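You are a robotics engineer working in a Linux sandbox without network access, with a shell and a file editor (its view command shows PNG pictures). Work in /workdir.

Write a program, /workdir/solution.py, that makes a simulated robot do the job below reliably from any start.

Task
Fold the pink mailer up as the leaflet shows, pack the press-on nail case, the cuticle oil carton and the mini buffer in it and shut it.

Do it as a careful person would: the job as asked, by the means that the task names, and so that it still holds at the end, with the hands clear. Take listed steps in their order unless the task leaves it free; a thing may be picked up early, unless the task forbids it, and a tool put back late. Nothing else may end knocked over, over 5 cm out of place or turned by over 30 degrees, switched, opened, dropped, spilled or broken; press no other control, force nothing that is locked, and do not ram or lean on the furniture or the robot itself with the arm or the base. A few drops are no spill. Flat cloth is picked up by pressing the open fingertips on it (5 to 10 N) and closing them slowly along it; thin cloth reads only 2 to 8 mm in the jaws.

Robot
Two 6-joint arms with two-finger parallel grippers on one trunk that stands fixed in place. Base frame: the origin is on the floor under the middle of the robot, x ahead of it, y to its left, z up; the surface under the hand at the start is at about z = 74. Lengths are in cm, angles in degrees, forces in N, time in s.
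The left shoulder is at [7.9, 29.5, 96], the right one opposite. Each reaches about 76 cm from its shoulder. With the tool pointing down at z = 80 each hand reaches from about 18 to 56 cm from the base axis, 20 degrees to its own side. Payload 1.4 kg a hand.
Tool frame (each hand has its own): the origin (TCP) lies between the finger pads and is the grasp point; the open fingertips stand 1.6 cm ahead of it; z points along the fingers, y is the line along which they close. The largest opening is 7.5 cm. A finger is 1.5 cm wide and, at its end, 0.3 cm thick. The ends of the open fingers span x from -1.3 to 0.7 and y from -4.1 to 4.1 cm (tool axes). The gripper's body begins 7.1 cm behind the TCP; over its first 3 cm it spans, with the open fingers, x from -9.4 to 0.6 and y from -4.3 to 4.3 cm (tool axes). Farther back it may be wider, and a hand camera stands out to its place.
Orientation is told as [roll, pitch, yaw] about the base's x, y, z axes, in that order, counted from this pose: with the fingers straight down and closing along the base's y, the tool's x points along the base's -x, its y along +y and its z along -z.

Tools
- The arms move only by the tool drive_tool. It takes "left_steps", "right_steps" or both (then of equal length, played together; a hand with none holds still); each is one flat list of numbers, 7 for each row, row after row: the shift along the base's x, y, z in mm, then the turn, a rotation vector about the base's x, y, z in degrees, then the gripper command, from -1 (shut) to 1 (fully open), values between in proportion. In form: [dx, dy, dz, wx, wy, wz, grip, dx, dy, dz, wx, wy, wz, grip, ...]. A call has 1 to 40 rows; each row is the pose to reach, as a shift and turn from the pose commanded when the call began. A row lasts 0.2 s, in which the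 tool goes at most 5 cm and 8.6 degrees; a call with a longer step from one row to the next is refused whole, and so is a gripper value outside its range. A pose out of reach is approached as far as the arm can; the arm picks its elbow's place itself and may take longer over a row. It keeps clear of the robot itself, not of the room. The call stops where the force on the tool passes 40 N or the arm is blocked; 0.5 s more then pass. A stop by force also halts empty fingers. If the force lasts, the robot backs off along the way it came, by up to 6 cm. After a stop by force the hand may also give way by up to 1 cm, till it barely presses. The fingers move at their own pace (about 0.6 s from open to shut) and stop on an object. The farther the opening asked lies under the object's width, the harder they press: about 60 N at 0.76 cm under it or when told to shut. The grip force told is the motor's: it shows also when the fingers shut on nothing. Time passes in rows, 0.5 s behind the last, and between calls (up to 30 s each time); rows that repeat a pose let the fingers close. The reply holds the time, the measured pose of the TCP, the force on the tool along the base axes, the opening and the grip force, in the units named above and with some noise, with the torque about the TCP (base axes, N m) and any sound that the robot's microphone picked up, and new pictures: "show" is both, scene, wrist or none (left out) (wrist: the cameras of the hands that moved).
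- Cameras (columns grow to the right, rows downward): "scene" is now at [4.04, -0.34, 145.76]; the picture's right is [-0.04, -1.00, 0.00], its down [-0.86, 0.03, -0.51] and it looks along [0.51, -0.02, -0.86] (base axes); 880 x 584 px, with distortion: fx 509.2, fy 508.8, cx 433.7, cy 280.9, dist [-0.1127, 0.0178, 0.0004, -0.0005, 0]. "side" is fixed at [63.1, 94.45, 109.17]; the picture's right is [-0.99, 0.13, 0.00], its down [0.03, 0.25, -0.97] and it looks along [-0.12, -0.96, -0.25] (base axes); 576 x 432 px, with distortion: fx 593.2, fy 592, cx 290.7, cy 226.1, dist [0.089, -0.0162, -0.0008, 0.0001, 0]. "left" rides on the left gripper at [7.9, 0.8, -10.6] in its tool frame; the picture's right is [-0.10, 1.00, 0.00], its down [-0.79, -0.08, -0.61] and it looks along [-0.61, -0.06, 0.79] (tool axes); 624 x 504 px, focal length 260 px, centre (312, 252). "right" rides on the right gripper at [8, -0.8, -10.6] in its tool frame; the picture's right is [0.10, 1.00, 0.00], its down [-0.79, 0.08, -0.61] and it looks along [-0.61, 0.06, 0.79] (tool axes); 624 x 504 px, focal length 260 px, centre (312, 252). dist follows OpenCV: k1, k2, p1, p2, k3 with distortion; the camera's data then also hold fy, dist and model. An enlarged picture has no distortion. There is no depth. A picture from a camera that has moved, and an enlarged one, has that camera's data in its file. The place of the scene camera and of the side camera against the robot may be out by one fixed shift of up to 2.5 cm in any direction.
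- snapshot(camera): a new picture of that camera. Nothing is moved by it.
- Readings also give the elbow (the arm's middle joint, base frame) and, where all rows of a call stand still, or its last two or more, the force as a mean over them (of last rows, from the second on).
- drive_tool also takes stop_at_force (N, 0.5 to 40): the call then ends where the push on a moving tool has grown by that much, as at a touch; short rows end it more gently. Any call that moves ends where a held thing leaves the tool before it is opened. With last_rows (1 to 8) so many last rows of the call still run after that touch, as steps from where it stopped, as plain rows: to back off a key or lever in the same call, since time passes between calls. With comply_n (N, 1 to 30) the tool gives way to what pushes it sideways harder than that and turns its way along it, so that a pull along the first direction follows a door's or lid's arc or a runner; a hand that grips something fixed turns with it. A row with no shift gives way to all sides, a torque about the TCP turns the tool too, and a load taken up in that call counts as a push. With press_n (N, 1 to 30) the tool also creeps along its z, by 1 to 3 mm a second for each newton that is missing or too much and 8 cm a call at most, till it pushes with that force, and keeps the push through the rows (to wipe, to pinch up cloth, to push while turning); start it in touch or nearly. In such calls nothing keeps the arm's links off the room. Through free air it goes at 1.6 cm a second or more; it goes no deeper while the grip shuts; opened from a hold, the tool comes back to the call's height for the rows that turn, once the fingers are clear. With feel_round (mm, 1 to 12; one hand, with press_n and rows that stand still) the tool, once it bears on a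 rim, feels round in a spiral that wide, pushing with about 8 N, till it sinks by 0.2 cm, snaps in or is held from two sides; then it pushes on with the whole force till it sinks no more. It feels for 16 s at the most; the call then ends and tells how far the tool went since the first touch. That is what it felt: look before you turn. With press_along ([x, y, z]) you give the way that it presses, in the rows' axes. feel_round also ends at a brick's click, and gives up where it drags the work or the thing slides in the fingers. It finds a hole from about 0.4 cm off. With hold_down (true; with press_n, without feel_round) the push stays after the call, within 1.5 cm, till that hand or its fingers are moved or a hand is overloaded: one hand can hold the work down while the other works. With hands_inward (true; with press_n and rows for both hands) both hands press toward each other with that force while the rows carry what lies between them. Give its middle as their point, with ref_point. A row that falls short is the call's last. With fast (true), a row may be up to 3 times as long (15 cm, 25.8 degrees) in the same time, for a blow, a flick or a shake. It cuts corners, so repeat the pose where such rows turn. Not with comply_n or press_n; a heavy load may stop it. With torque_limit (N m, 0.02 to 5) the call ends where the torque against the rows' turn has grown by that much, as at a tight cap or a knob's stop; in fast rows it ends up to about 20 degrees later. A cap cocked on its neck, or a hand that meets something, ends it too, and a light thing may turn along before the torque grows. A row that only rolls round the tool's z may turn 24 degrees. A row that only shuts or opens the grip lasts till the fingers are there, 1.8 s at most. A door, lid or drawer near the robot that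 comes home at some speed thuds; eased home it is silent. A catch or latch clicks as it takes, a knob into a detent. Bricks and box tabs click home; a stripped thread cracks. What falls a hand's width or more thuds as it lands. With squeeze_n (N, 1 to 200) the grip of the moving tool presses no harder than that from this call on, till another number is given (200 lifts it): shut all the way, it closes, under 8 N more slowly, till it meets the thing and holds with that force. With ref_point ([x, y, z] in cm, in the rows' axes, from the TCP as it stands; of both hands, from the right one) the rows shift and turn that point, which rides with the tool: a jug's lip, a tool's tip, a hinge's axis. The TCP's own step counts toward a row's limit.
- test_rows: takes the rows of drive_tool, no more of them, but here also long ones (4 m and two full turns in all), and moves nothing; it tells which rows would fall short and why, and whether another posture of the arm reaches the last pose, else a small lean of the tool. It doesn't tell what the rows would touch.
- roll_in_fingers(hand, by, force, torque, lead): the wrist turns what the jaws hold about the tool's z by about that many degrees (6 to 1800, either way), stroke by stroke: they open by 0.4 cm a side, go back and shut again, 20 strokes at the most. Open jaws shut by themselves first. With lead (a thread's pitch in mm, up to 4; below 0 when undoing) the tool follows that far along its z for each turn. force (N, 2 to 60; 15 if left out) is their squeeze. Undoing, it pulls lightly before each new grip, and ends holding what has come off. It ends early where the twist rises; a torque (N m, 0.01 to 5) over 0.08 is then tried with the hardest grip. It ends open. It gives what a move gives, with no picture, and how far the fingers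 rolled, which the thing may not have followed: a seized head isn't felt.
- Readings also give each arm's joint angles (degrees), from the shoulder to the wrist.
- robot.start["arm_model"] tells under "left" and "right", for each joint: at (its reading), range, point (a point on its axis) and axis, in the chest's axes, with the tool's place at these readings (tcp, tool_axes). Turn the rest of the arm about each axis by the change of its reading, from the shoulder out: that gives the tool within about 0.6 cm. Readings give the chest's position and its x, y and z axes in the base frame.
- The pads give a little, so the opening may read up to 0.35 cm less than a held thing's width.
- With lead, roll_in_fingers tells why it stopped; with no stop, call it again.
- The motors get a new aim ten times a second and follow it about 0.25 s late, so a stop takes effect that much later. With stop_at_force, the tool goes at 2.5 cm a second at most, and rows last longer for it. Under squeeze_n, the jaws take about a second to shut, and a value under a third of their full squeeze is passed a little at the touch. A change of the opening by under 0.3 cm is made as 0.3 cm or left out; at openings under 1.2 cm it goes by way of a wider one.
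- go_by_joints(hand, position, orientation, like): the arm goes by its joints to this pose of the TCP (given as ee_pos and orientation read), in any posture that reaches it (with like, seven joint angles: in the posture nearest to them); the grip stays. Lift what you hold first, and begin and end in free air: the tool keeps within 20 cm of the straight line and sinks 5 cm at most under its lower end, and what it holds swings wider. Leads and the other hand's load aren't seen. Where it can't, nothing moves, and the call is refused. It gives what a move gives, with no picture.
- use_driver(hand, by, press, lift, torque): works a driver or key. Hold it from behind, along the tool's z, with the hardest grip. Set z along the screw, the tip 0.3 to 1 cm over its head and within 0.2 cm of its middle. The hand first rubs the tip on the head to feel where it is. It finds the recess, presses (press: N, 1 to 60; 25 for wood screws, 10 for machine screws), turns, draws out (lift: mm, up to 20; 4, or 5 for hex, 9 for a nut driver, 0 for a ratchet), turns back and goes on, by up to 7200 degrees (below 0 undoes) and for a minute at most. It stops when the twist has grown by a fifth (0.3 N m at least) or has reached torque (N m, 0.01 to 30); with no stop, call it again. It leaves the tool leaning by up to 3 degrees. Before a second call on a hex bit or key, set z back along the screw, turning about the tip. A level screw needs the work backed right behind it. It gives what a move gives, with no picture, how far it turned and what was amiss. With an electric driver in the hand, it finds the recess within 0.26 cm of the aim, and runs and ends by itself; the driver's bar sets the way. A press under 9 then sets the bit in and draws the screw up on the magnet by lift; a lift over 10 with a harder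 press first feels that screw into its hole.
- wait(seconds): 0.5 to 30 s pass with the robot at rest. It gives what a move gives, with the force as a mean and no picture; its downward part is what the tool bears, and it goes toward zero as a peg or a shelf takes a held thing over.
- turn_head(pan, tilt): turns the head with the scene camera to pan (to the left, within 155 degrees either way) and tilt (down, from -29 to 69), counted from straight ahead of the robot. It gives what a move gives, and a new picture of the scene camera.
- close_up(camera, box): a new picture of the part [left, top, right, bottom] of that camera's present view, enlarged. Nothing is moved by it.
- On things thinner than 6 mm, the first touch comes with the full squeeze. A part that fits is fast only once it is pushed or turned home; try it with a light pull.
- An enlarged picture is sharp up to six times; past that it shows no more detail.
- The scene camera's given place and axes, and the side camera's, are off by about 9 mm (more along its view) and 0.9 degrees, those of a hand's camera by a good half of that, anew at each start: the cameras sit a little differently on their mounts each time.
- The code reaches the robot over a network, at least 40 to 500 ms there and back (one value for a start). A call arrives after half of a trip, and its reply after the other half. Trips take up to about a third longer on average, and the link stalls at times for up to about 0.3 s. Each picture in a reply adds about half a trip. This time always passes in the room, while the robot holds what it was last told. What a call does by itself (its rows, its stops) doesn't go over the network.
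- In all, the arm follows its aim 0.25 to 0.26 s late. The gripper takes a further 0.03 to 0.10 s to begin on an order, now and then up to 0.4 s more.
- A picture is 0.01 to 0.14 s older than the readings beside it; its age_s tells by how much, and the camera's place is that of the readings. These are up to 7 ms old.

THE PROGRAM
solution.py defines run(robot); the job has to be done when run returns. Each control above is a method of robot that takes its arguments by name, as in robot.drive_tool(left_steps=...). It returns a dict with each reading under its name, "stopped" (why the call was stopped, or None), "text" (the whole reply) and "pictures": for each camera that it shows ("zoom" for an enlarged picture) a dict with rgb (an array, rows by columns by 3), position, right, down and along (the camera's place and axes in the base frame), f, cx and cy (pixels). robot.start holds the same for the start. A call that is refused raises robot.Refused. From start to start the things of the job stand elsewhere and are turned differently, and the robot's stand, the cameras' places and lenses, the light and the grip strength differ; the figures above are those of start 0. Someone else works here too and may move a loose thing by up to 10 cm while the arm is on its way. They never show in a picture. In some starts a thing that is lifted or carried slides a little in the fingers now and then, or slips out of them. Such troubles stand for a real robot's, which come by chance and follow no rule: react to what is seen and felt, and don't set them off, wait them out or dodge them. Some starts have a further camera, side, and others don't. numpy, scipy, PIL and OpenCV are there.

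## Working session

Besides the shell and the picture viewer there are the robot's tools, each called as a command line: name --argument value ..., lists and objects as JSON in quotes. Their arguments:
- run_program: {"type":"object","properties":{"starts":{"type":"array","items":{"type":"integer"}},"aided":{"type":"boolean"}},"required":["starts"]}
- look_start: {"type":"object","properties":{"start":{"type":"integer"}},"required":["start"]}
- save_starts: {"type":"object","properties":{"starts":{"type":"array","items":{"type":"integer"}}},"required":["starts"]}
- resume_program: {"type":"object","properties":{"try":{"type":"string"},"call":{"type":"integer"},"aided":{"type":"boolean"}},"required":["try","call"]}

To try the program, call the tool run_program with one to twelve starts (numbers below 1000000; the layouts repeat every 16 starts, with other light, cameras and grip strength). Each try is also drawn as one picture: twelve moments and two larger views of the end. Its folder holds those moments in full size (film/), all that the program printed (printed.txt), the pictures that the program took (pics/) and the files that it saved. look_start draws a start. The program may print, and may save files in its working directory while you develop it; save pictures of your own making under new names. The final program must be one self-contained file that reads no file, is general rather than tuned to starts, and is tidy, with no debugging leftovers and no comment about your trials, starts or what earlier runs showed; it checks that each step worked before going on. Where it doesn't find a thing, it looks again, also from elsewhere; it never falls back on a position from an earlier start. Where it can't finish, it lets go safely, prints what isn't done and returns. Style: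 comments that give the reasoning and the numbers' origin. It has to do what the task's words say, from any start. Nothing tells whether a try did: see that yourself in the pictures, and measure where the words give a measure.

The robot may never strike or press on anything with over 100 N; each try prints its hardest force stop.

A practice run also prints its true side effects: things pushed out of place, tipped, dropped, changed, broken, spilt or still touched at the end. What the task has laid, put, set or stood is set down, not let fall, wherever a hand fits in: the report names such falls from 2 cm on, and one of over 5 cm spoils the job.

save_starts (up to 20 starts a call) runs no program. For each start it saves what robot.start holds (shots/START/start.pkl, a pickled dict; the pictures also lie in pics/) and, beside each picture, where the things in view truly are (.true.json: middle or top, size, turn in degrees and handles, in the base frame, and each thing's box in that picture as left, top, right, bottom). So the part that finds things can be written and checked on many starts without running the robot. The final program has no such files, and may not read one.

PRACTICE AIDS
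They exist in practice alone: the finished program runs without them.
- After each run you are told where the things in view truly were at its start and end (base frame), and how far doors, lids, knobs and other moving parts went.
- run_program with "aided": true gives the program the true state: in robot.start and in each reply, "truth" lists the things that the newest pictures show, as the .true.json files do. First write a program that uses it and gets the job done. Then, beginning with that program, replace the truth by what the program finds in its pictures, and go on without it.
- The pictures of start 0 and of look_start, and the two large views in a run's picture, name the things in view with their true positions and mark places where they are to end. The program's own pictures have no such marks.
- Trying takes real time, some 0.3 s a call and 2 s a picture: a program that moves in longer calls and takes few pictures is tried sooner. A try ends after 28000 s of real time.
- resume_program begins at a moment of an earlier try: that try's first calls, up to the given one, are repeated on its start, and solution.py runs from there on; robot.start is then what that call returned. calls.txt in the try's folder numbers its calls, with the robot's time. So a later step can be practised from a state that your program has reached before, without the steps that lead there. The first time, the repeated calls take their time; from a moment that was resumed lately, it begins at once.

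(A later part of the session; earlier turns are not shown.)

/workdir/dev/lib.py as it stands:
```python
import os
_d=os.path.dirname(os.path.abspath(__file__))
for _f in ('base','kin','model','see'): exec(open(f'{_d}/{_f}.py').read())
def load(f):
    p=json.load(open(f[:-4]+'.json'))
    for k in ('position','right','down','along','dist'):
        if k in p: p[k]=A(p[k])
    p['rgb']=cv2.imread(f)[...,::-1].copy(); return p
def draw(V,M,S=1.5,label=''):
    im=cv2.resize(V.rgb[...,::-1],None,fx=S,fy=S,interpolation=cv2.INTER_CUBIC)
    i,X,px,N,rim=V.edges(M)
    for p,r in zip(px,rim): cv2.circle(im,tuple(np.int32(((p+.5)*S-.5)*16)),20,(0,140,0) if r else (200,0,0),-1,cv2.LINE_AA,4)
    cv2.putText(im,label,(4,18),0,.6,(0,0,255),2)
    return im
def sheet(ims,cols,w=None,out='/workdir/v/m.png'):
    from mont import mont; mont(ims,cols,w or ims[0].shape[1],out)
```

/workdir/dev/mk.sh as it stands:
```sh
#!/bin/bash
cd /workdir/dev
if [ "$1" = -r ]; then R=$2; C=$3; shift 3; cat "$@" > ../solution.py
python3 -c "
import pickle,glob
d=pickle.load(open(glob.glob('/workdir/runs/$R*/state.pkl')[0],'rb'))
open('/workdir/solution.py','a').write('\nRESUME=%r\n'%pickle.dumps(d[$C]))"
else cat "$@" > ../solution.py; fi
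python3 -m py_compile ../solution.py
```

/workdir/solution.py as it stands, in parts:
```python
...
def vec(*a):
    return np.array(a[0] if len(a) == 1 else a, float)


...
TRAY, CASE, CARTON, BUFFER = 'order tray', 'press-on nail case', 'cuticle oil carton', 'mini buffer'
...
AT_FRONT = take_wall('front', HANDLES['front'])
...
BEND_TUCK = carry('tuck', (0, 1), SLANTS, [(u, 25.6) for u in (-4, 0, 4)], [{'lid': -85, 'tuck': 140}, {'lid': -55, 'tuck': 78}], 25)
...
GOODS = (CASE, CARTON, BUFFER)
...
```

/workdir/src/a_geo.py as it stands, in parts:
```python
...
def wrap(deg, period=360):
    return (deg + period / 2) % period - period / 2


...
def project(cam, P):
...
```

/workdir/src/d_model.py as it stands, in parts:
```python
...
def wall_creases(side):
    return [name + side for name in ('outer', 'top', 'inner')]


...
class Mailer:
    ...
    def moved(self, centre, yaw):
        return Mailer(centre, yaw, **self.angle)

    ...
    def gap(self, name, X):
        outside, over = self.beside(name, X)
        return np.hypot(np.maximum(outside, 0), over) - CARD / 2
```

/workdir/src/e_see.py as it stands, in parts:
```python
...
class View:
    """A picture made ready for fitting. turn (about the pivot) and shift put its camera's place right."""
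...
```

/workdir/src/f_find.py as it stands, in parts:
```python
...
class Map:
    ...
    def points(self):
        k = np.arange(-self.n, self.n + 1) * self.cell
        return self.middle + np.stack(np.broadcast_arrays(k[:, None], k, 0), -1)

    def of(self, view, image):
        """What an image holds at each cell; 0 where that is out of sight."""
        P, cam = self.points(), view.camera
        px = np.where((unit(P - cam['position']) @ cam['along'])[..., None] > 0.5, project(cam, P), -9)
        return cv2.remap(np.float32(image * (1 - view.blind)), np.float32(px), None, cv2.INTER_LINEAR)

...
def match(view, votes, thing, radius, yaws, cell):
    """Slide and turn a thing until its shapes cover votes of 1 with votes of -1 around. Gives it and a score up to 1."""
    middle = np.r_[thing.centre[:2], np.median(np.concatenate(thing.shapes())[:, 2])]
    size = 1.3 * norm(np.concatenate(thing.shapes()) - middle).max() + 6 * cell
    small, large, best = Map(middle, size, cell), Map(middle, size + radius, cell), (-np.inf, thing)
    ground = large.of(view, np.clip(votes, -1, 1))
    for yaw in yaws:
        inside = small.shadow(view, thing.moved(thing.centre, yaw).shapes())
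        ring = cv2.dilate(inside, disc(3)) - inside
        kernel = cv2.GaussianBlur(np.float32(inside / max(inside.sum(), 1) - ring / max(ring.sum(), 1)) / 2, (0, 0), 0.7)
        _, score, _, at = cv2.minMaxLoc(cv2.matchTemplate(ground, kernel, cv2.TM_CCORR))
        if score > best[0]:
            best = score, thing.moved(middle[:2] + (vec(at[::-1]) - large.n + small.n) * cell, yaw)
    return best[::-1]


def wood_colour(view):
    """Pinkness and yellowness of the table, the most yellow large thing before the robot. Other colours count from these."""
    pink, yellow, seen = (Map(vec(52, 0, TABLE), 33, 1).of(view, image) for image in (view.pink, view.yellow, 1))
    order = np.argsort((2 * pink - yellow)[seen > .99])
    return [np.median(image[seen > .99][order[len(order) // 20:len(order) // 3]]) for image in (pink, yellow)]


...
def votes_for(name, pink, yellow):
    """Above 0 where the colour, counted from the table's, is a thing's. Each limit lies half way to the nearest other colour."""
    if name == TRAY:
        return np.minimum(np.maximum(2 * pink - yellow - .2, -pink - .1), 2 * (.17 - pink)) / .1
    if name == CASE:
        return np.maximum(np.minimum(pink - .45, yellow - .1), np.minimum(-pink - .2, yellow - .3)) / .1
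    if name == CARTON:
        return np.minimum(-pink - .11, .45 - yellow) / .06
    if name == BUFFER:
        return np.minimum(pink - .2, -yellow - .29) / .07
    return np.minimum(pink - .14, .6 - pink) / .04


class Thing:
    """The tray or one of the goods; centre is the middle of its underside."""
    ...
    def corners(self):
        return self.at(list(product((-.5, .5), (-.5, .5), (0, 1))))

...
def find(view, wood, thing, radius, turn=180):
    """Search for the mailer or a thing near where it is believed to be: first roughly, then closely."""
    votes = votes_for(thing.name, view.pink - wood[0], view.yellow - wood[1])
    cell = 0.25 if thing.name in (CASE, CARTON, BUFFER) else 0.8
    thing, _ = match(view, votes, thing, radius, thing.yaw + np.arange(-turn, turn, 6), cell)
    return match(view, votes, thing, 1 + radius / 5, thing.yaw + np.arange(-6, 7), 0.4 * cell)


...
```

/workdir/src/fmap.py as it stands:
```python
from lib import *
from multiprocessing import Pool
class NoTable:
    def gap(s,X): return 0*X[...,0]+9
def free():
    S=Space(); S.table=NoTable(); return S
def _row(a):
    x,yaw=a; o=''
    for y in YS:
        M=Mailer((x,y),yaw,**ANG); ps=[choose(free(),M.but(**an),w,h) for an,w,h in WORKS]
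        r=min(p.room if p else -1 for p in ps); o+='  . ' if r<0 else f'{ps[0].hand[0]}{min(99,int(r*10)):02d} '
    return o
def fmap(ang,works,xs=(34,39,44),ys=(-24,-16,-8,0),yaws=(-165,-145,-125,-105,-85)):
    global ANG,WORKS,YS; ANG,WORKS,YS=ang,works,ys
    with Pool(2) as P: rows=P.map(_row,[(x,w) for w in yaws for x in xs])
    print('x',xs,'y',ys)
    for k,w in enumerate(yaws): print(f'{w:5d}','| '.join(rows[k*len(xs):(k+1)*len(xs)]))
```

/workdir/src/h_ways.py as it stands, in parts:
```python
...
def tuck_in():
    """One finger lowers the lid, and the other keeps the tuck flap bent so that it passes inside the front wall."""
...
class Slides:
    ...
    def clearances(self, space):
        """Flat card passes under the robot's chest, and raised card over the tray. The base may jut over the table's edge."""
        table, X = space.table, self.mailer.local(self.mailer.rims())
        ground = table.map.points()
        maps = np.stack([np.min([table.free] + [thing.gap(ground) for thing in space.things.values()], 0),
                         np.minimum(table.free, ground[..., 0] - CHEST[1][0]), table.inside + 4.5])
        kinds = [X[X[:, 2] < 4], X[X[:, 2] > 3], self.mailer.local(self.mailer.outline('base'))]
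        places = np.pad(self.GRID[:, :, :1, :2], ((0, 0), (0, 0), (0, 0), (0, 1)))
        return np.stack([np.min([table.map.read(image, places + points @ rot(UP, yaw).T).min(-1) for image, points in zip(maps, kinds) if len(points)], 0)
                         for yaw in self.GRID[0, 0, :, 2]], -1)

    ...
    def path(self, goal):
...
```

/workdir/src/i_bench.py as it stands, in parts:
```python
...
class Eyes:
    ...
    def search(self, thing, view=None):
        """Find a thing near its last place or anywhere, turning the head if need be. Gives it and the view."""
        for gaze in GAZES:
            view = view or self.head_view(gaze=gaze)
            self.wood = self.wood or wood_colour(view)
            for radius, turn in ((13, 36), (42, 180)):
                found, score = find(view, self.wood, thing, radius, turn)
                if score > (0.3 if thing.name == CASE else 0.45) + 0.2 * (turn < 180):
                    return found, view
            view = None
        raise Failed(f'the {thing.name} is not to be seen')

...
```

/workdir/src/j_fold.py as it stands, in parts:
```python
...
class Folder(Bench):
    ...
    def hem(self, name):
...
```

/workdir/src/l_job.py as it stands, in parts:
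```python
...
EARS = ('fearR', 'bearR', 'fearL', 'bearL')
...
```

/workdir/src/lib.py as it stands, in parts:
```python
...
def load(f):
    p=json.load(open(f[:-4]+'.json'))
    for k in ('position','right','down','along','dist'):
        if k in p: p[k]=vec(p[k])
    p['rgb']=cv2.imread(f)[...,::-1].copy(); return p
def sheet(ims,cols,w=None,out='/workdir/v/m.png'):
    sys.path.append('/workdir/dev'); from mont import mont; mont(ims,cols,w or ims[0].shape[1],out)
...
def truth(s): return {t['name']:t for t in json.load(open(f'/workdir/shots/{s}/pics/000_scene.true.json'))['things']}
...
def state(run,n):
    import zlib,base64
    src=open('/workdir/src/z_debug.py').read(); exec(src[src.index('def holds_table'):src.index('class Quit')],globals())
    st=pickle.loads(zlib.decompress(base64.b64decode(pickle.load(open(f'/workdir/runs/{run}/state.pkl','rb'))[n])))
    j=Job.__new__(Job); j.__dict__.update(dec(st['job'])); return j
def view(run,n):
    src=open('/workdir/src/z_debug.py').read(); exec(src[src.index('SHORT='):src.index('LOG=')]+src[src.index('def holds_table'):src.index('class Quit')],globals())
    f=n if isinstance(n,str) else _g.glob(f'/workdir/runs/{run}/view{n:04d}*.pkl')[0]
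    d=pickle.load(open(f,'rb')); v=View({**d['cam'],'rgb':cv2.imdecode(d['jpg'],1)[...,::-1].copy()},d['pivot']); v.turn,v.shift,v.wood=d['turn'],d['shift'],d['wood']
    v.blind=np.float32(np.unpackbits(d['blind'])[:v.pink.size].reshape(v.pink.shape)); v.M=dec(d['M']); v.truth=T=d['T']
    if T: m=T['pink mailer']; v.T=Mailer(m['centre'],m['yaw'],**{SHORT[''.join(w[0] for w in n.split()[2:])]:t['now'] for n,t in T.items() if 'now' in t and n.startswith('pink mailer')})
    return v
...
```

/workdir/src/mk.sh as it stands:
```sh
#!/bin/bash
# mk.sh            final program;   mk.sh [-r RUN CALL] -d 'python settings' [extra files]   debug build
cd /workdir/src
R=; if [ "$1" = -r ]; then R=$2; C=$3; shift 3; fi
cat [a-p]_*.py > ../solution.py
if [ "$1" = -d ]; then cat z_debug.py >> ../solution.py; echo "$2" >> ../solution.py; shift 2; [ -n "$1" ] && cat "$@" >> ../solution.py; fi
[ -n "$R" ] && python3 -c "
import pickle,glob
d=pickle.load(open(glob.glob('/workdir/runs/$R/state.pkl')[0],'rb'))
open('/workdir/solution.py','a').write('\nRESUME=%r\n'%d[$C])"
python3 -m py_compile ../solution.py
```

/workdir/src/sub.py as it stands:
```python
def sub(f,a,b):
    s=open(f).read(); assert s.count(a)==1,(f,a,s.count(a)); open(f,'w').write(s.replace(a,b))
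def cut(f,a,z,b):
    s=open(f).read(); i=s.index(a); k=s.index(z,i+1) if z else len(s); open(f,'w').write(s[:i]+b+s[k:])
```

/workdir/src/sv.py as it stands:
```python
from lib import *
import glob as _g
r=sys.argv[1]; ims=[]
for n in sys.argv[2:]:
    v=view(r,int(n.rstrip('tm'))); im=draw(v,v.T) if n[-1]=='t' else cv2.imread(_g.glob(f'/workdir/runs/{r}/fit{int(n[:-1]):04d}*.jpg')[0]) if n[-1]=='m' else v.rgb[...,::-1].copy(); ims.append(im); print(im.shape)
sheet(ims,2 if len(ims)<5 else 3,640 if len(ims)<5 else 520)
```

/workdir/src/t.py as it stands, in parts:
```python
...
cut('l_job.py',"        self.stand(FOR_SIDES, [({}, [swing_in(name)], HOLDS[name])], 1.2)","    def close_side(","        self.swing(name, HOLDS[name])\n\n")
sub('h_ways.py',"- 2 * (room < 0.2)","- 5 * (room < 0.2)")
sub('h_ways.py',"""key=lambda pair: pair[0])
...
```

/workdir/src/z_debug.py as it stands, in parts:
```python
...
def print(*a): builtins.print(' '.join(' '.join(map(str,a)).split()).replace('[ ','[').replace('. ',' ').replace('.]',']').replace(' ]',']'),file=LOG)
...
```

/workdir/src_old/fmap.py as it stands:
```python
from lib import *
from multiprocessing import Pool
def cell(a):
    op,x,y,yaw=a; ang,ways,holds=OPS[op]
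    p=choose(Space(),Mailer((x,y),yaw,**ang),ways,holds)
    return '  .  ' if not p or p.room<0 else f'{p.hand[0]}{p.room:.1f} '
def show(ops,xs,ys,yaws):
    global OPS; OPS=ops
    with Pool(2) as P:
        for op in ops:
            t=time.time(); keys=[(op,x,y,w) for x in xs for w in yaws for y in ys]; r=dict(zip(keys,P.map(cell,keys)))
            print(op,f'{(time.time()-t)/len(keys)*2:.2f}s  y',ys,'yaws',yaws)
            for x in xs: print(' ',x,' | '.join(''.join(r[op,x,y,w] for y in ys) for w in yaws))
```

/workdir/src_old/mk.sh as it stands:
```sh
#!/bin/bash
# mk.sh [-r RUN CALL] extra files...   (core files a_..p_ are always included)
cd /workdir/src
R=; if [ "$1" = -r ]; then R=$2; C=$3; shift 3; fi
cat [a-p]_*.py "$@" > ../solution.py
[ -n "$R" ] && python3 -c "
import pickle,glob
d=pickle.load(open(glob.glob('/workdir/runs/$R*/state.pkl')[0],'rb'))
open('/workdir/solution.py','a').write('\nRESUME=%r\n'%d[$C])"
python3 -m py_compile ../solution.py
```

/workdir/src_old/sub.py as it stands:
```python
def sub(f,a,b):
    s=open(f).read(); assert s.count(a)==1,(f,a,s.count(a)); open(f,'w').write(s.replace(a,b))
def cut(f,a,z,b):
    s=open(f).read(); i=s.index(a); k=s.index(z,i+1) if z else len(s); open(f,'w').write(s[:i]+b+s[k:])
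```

```bash
cd /workdir/src; cat > t2.py <<'E'
from fmap import *
A=dict(back=90,lid=-58,front=90,wingL=92,wingR=92,**{k:90 for k in wall_creases('L')+wall_creases('R')+list(EARS)})
kw=dict(xs=(33,39,45),ys=(-24,-16,-8,0),yaws=(-190,-175,-160,-145,-130,-115,-90,-60))
fmap(A,[({}, [BEND_TUCK], [AT_FRONT])],**kw)
fmap(A,[({'tuck': 55}, [hem('tuck')], [AT_FRONT])],**kw)
fmap(A,[({'tuck': 95}, [tuck_in()], [])],**kw)
E
time python3 t2.py; grep -h "lid" ../runs/111_start2/log.txt ../runs/111_start10/log.txt | tail -12 | cut -c1-170
```

```text
x (33, 39, 45) y (-24, -16, -8, 0)
 -190   .   .   .   . |   . r00 r00   . | r00 r00   .   . 
 -175   .   .   .   . |   . r06 r09   . |   . r00 r10 r03 
 -160   . r08 r11 r11 |   .   . r12 r12 |   .   . r12 r12 
 -145   . r10 r10 r12 |   .   . r10 r10 |   .   . r01 r10 
 -130   . r12 r12 r14 |   .   . r12 r10 |   .   .   . r10 
 -115   .   . r05 r12 |   .   .   .   . |   .   .   .   . 
  -90   .   .   .   . |   .   .   .   . |   .   .   .   . 
  -60 l12 l10 l10 l12 |   .   . l10 l12 |   .   .   .   . 
x (33, 39, 45) y (-24, -16, -8, 0)
 -190   . r22 r25 r25 | r14 r25 r25 r25 | r03 r25 r25 r25 
 -175   . r19 r25 r25 |   . r25 r25 r25 |   . r25 r21 r25 
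 -160   . r11 r23 r23 |   . r11 r25 r25 |   . r03 r22 r25 
 -145   . r11 r11 r25 |   . r01 r11 r25 |   .   . r11 r11 
 -130   .   . r09 r11 |   .   .   . r11 |   .   .   .   . 
 -115   .   .   .   . |   .   .   .   . |   .   .   .   . 
  -90   .   .   .   . |   .   .   .   . |   .   .   .   . 
  -60 l11 l11 l11   . |   .   .   .   . |   .   .   .   . 
x (33, 39, 45) y (-24, -16, -8, 0)
 -190 r17 r25 r13   . | r24 r25 r25   . | r25 r25 r19   . 
 -175   . r23 r23   . | r25 r22 r25 r25 | r25 r25 r25   . 
 -160   .   . r16 r13 |   . r25 r25 r25 |   . r14 r25 r25 
 -145   .   .   . r10 |   .   . r12 r25 |   .   .   . r10 
 -130   .   .   .   . |   .   .   .   . |   .   .   .   . 
 -115   .   .   .   . |   .   .   .   . |   .   .   .   . 
  -90   .   .   .   . |   .   .   .   . |   .   .   .   . 
  -60   .   .   .   . |   .   .   .   . |   .   .   .   . 
256 look l by0.4 [-0 -0.2 0][0 -1 3] front~93/91 lid~-69/-63 fearL~-14/-16 d[0.1 0.4]1 {front=91 TILT 1}
286 measure l by0.2 [-0.6 0.3 -0.3][-0 -3 1] back~57/48 lid~-70/-63 bearL~85/85 d[0.1 0.2]1 {bearL=85 TILT 1}
291 look r by0.4 [0.5 0.3 0.1][-0 2 -3] lid~-69/-63 bearR~81/80 d[0.1 0.2]1 {front=85}
160-172 follow back 140/140 lid -116/-115 wingR 80/79 [4.8 6.2 7] {back=140 lid=-115 bearR=-10 wingR=79}
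181 stock back~68/67 lid~-67/-66 d[-0.1 -0.1]-1 {back=67 lid=-66 bearR=-1 wingR=91}
192 stock d[-0.1 -0.2]0 {back=62 lid=-60 x=37.0 yaw=-165}
204 stock d[-0.1 -0.1]0 {lid=-57}
228 look r by0.1 [-0.1 -0.3 0.2][1 -1 -2] back~62/60 lid~-58/-56 d[-0 -0.1]0
243-257 follow front 150/142 [4.4 -12 11] {front=142 lid=-60 fearR=-16 fearL=-16}
276 stock d[0 -0.2]-1 {front=82 back=57 lid=-65 x=38.5 y=-17.3 yaw=-91}
322-332 follow bearR 152/2 [11.5 -4.2 5.1] {front=92 back=85 lid=-56 bearR=2 wingR=94 y=-10.7 yaw=-78}
336 measure r by1.2 [1 -0.1 -0.5][-1 -1 -1] back~57/67 bearR~23/1 d[0.7 -0.1]1 {back=67 lid=-62 wingR=91 x=35.1 y=-11.7 yaw=-84}
real	0m10.018s
user	0m17.850s
sys	0m0.409s
```

```bash
cd /workdir/src; python3 - <<'E'
from sub import *
sub('h_ways.py',"        ground = table.map.points()\n","        ground, things = table.map.points(), [thing for thing in space.things.values() if self.mailer.gap('base', thing.centre) > 1]\n")
sub('h_ways.py',"for thing in space.things.values()], 0),","for thing in things], 0),")
E
OMP_NUM_THREADS=1 OPENBLAS_NUM_THREADS=1 timeout 570 python3 dry.py 2 0 1 3 4 5 6 7 8 9 11 12 13 14
```

```text
2: rp(31,-12,-70) fL wL r(37,-12,-140) fR wR Z ft r(43,-12,-80) fR bR fL bL SL SR P P P r(37,-6,-160) T H C 41s
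0: fR wR r(31,-9,-90) fL wL r(37,-12,-170) Z ft r(40,-9,-80) fR bR fL bL SL l(40,-12,-100) SR Ptray[-8.  0.] P P Ptray[-10. -10.] P Ptray[18. 10.] r(37,-6,-160) T H C 168s
1: rp(25,-15,-180) fL wL r(31,-15,-110) fR wR r(37,-18,-170) Z ft r(37,-15,-90) fR bR fL bL SL=0.7 SR=0.8 P P P r(37,-6,-160) T H C 116s
3: rp(37,-12,-140) fR wR r(31,-9,-90) fL wL r(37,-12,-170) Z ft r(37,-9,-80) fR bR fL bL SL SR P P P r(37,-6,-160) T H C 165s
4: rp(28,-18,-90) fL wL wL fR wR r(40,-15,-170) Z ft r(37,-21,-80) fR bR fL bL=0.6 SL SR P P r(37,-12,-90) P r(43,-15,-90) P P r(37,-12,-90) P r(31,-6,-70) P r(40,-15,-90) P r(37,-12,-100) P l(37,-12,-90) P r(34,-9,-160) T H C 192s
```

```bash
cd /workdir/src; ./mk.sh -r 111_start2 449 -d 'K0=7; TRIES=3; MAX_TIME=1500'; (OMP_NUM_THREADS=1 OPENBLAS_NUM_THREADS=1 nohup python3 dry.py 5 6 7 8 9 11 12 13 14 > dry.txt 2>&1 &)
```

```text
(no output)
```

resume_program --try "111_start2" --call 449 --aided true

```text
start 2: the program ran to its end; ended at 1071 s after 53 calls; force stops 1, the hardest at 52 N; side effects: none; picture: runs/112_start2/film.png
truly, at the start (base frame, cm): pink mailer middle [44.9, -24.7, 74.1], turned -71.0 degrees; press-on nail case middle [50.2, 27.5, 75.2], turned -43.0 degrees; pink mailer inside top [45.3, -24.6, 74.3], turned -71.0 degrees; cuticle oil carton middle [45.3, 22.3, 75.2], turned -43.0 degrees; mini buffer middle [41.4, 18.2, 75.2], turned -43.0 degrees; pink mailer left front ear middle [32.5, -16.2, 74.1], turned to -0.0 degrees (shut 90.0, open 0.0); pink mailer left outer wall middle [40.6, -12.4, 74.1], turned to -0.0 degrees (shut 90.0, open 0.0); pink mailer front wall middle [36.4, -27.7, 74.1], turned to 0.0 degrees (shut 90.0, open 0.0); pink mailer left wall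 top middle [39.5, -9.1, 74.1], turned to 0.0 degrees (shut 90.0, open 0.0); pink mailer left inner wall middle [38.4, -5.9, 74.1], turned to 0.0 degrees (shut 90.0, open 0.0); pink mailer left back ear middle [49.3, -10.3, 74.1], turned to 0.0 degrees (shut 90.0, open 0.0); pink mailer back wall middle [53.5, -21.7, 74.1], turned to -0.0 degrees (shut 90.0, open 0.0); cream order tray middle [46.1, 23.1, 74.6], turned -43.0 degrees; pink mailer right front ear middle [40.5, -39.1, 74.1], turned to -0.0 degrees (shut 90.0, open 0.0); pink mailer right outer wall middle [49.2, -37.0, 74.1], turned to -0.0 degrees (shut 90.0, open 0.0); pink mailer left lid wing middle [58.3, -8.3, 74.1], turned to 0.0 degrees (shut 90.0, open 0.0)
truly, at the end (base frame, cm): pink mailer middle [47.3, -16.3, 74.1], turned -75.0 degrees; press-on nail case middle [50.2, 27.5, 75.2], turned -43.0 degrees; pink mailer inside top [47.7, -16.2, 74.3], turned -75.0 degrees; cuticle oil carton middle [45.3, 22.3, 75.2], turned -43.0 degrees; mini buffer middle [41.4, 18.2, 75.2], turned -43.0 degrees; pink mailer right wall top middle [49.7, -25.5, 80.5], turned to 81.9 degrees (shut 90.0, open 0.0); pink mailer right front ear middle [46.6, -26.3, 77.2], turned to 89.5 degrees (shut 90.0, open 0.0); pink mailer right lid wing middle [59.4, -22.3, 85.1], turned to 85.6 degrees (shut 90.0, open 0.0); pink mailer right outer wall middle [49.8, -25.8, 77.3], turned to 89.6 degrees (shut 90.0, open 0.0); pink mailer right inner wall middle [49.6, -25.1, 77.4], turned to 97.4 degrees (shut 90.0, open 0.0); pink mailer right back ear middle [52.9, -24.6, 77.2], turned to 89.5 degrees (shut 90.0, open 0.0); pink mailer front wall middle [41.6, -17.8, 77.3], turned to 90.2 degrees (shut 90.0, open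 0.0)
truly, parts that move: pink mailer left front ear turns from 90 (shut) to 0 (open) degrees: -0 at the start, -32.5 to 144.6 on the way, 89.5 at the end; pink mailer left outer wall turns from 90 (shut) to 0 (open) degrees: -0 at the start, -0 to 90.4 on the way, 89.6 at the end; pink mailer front wall turns from 90 (shut) to 0 (open) degrees: 0 at the start, 0 to 148.4 on the way, 90.2 at the end; pink mailer left wall top turns from 90 (shut) to 0 (open) degrees: 0 at the start, 0 to 89 on the way, 84.5 at the end; pink mailer left inner wall turns from 90 (shut) to 0 (open) degrees: 0 at the start, 0 to 111.5 on the way, 94.8 at the end; pink mailer left back ear turns from 90 (shut) to 0 (open) degrees: 0 at the start, -4.4 to 161.3 on the way, 89.5 at the end; pink mailer back wall turns from 90 (shut) to 0 (open) degrees: -0 at the start, -0 to 136.9 on the way, 89.2 at the end; pink mailer right front ear turns from 90 (shut) to 0 (open) degrees: -0 at the start, -32.5 to 172 on the way, 89.5 at the end
Not done: pack the press-on nail case, pack the cuticle oil carton, pack the mini buffer, put the tray back, fold the tuck flap, shut the lid.
```

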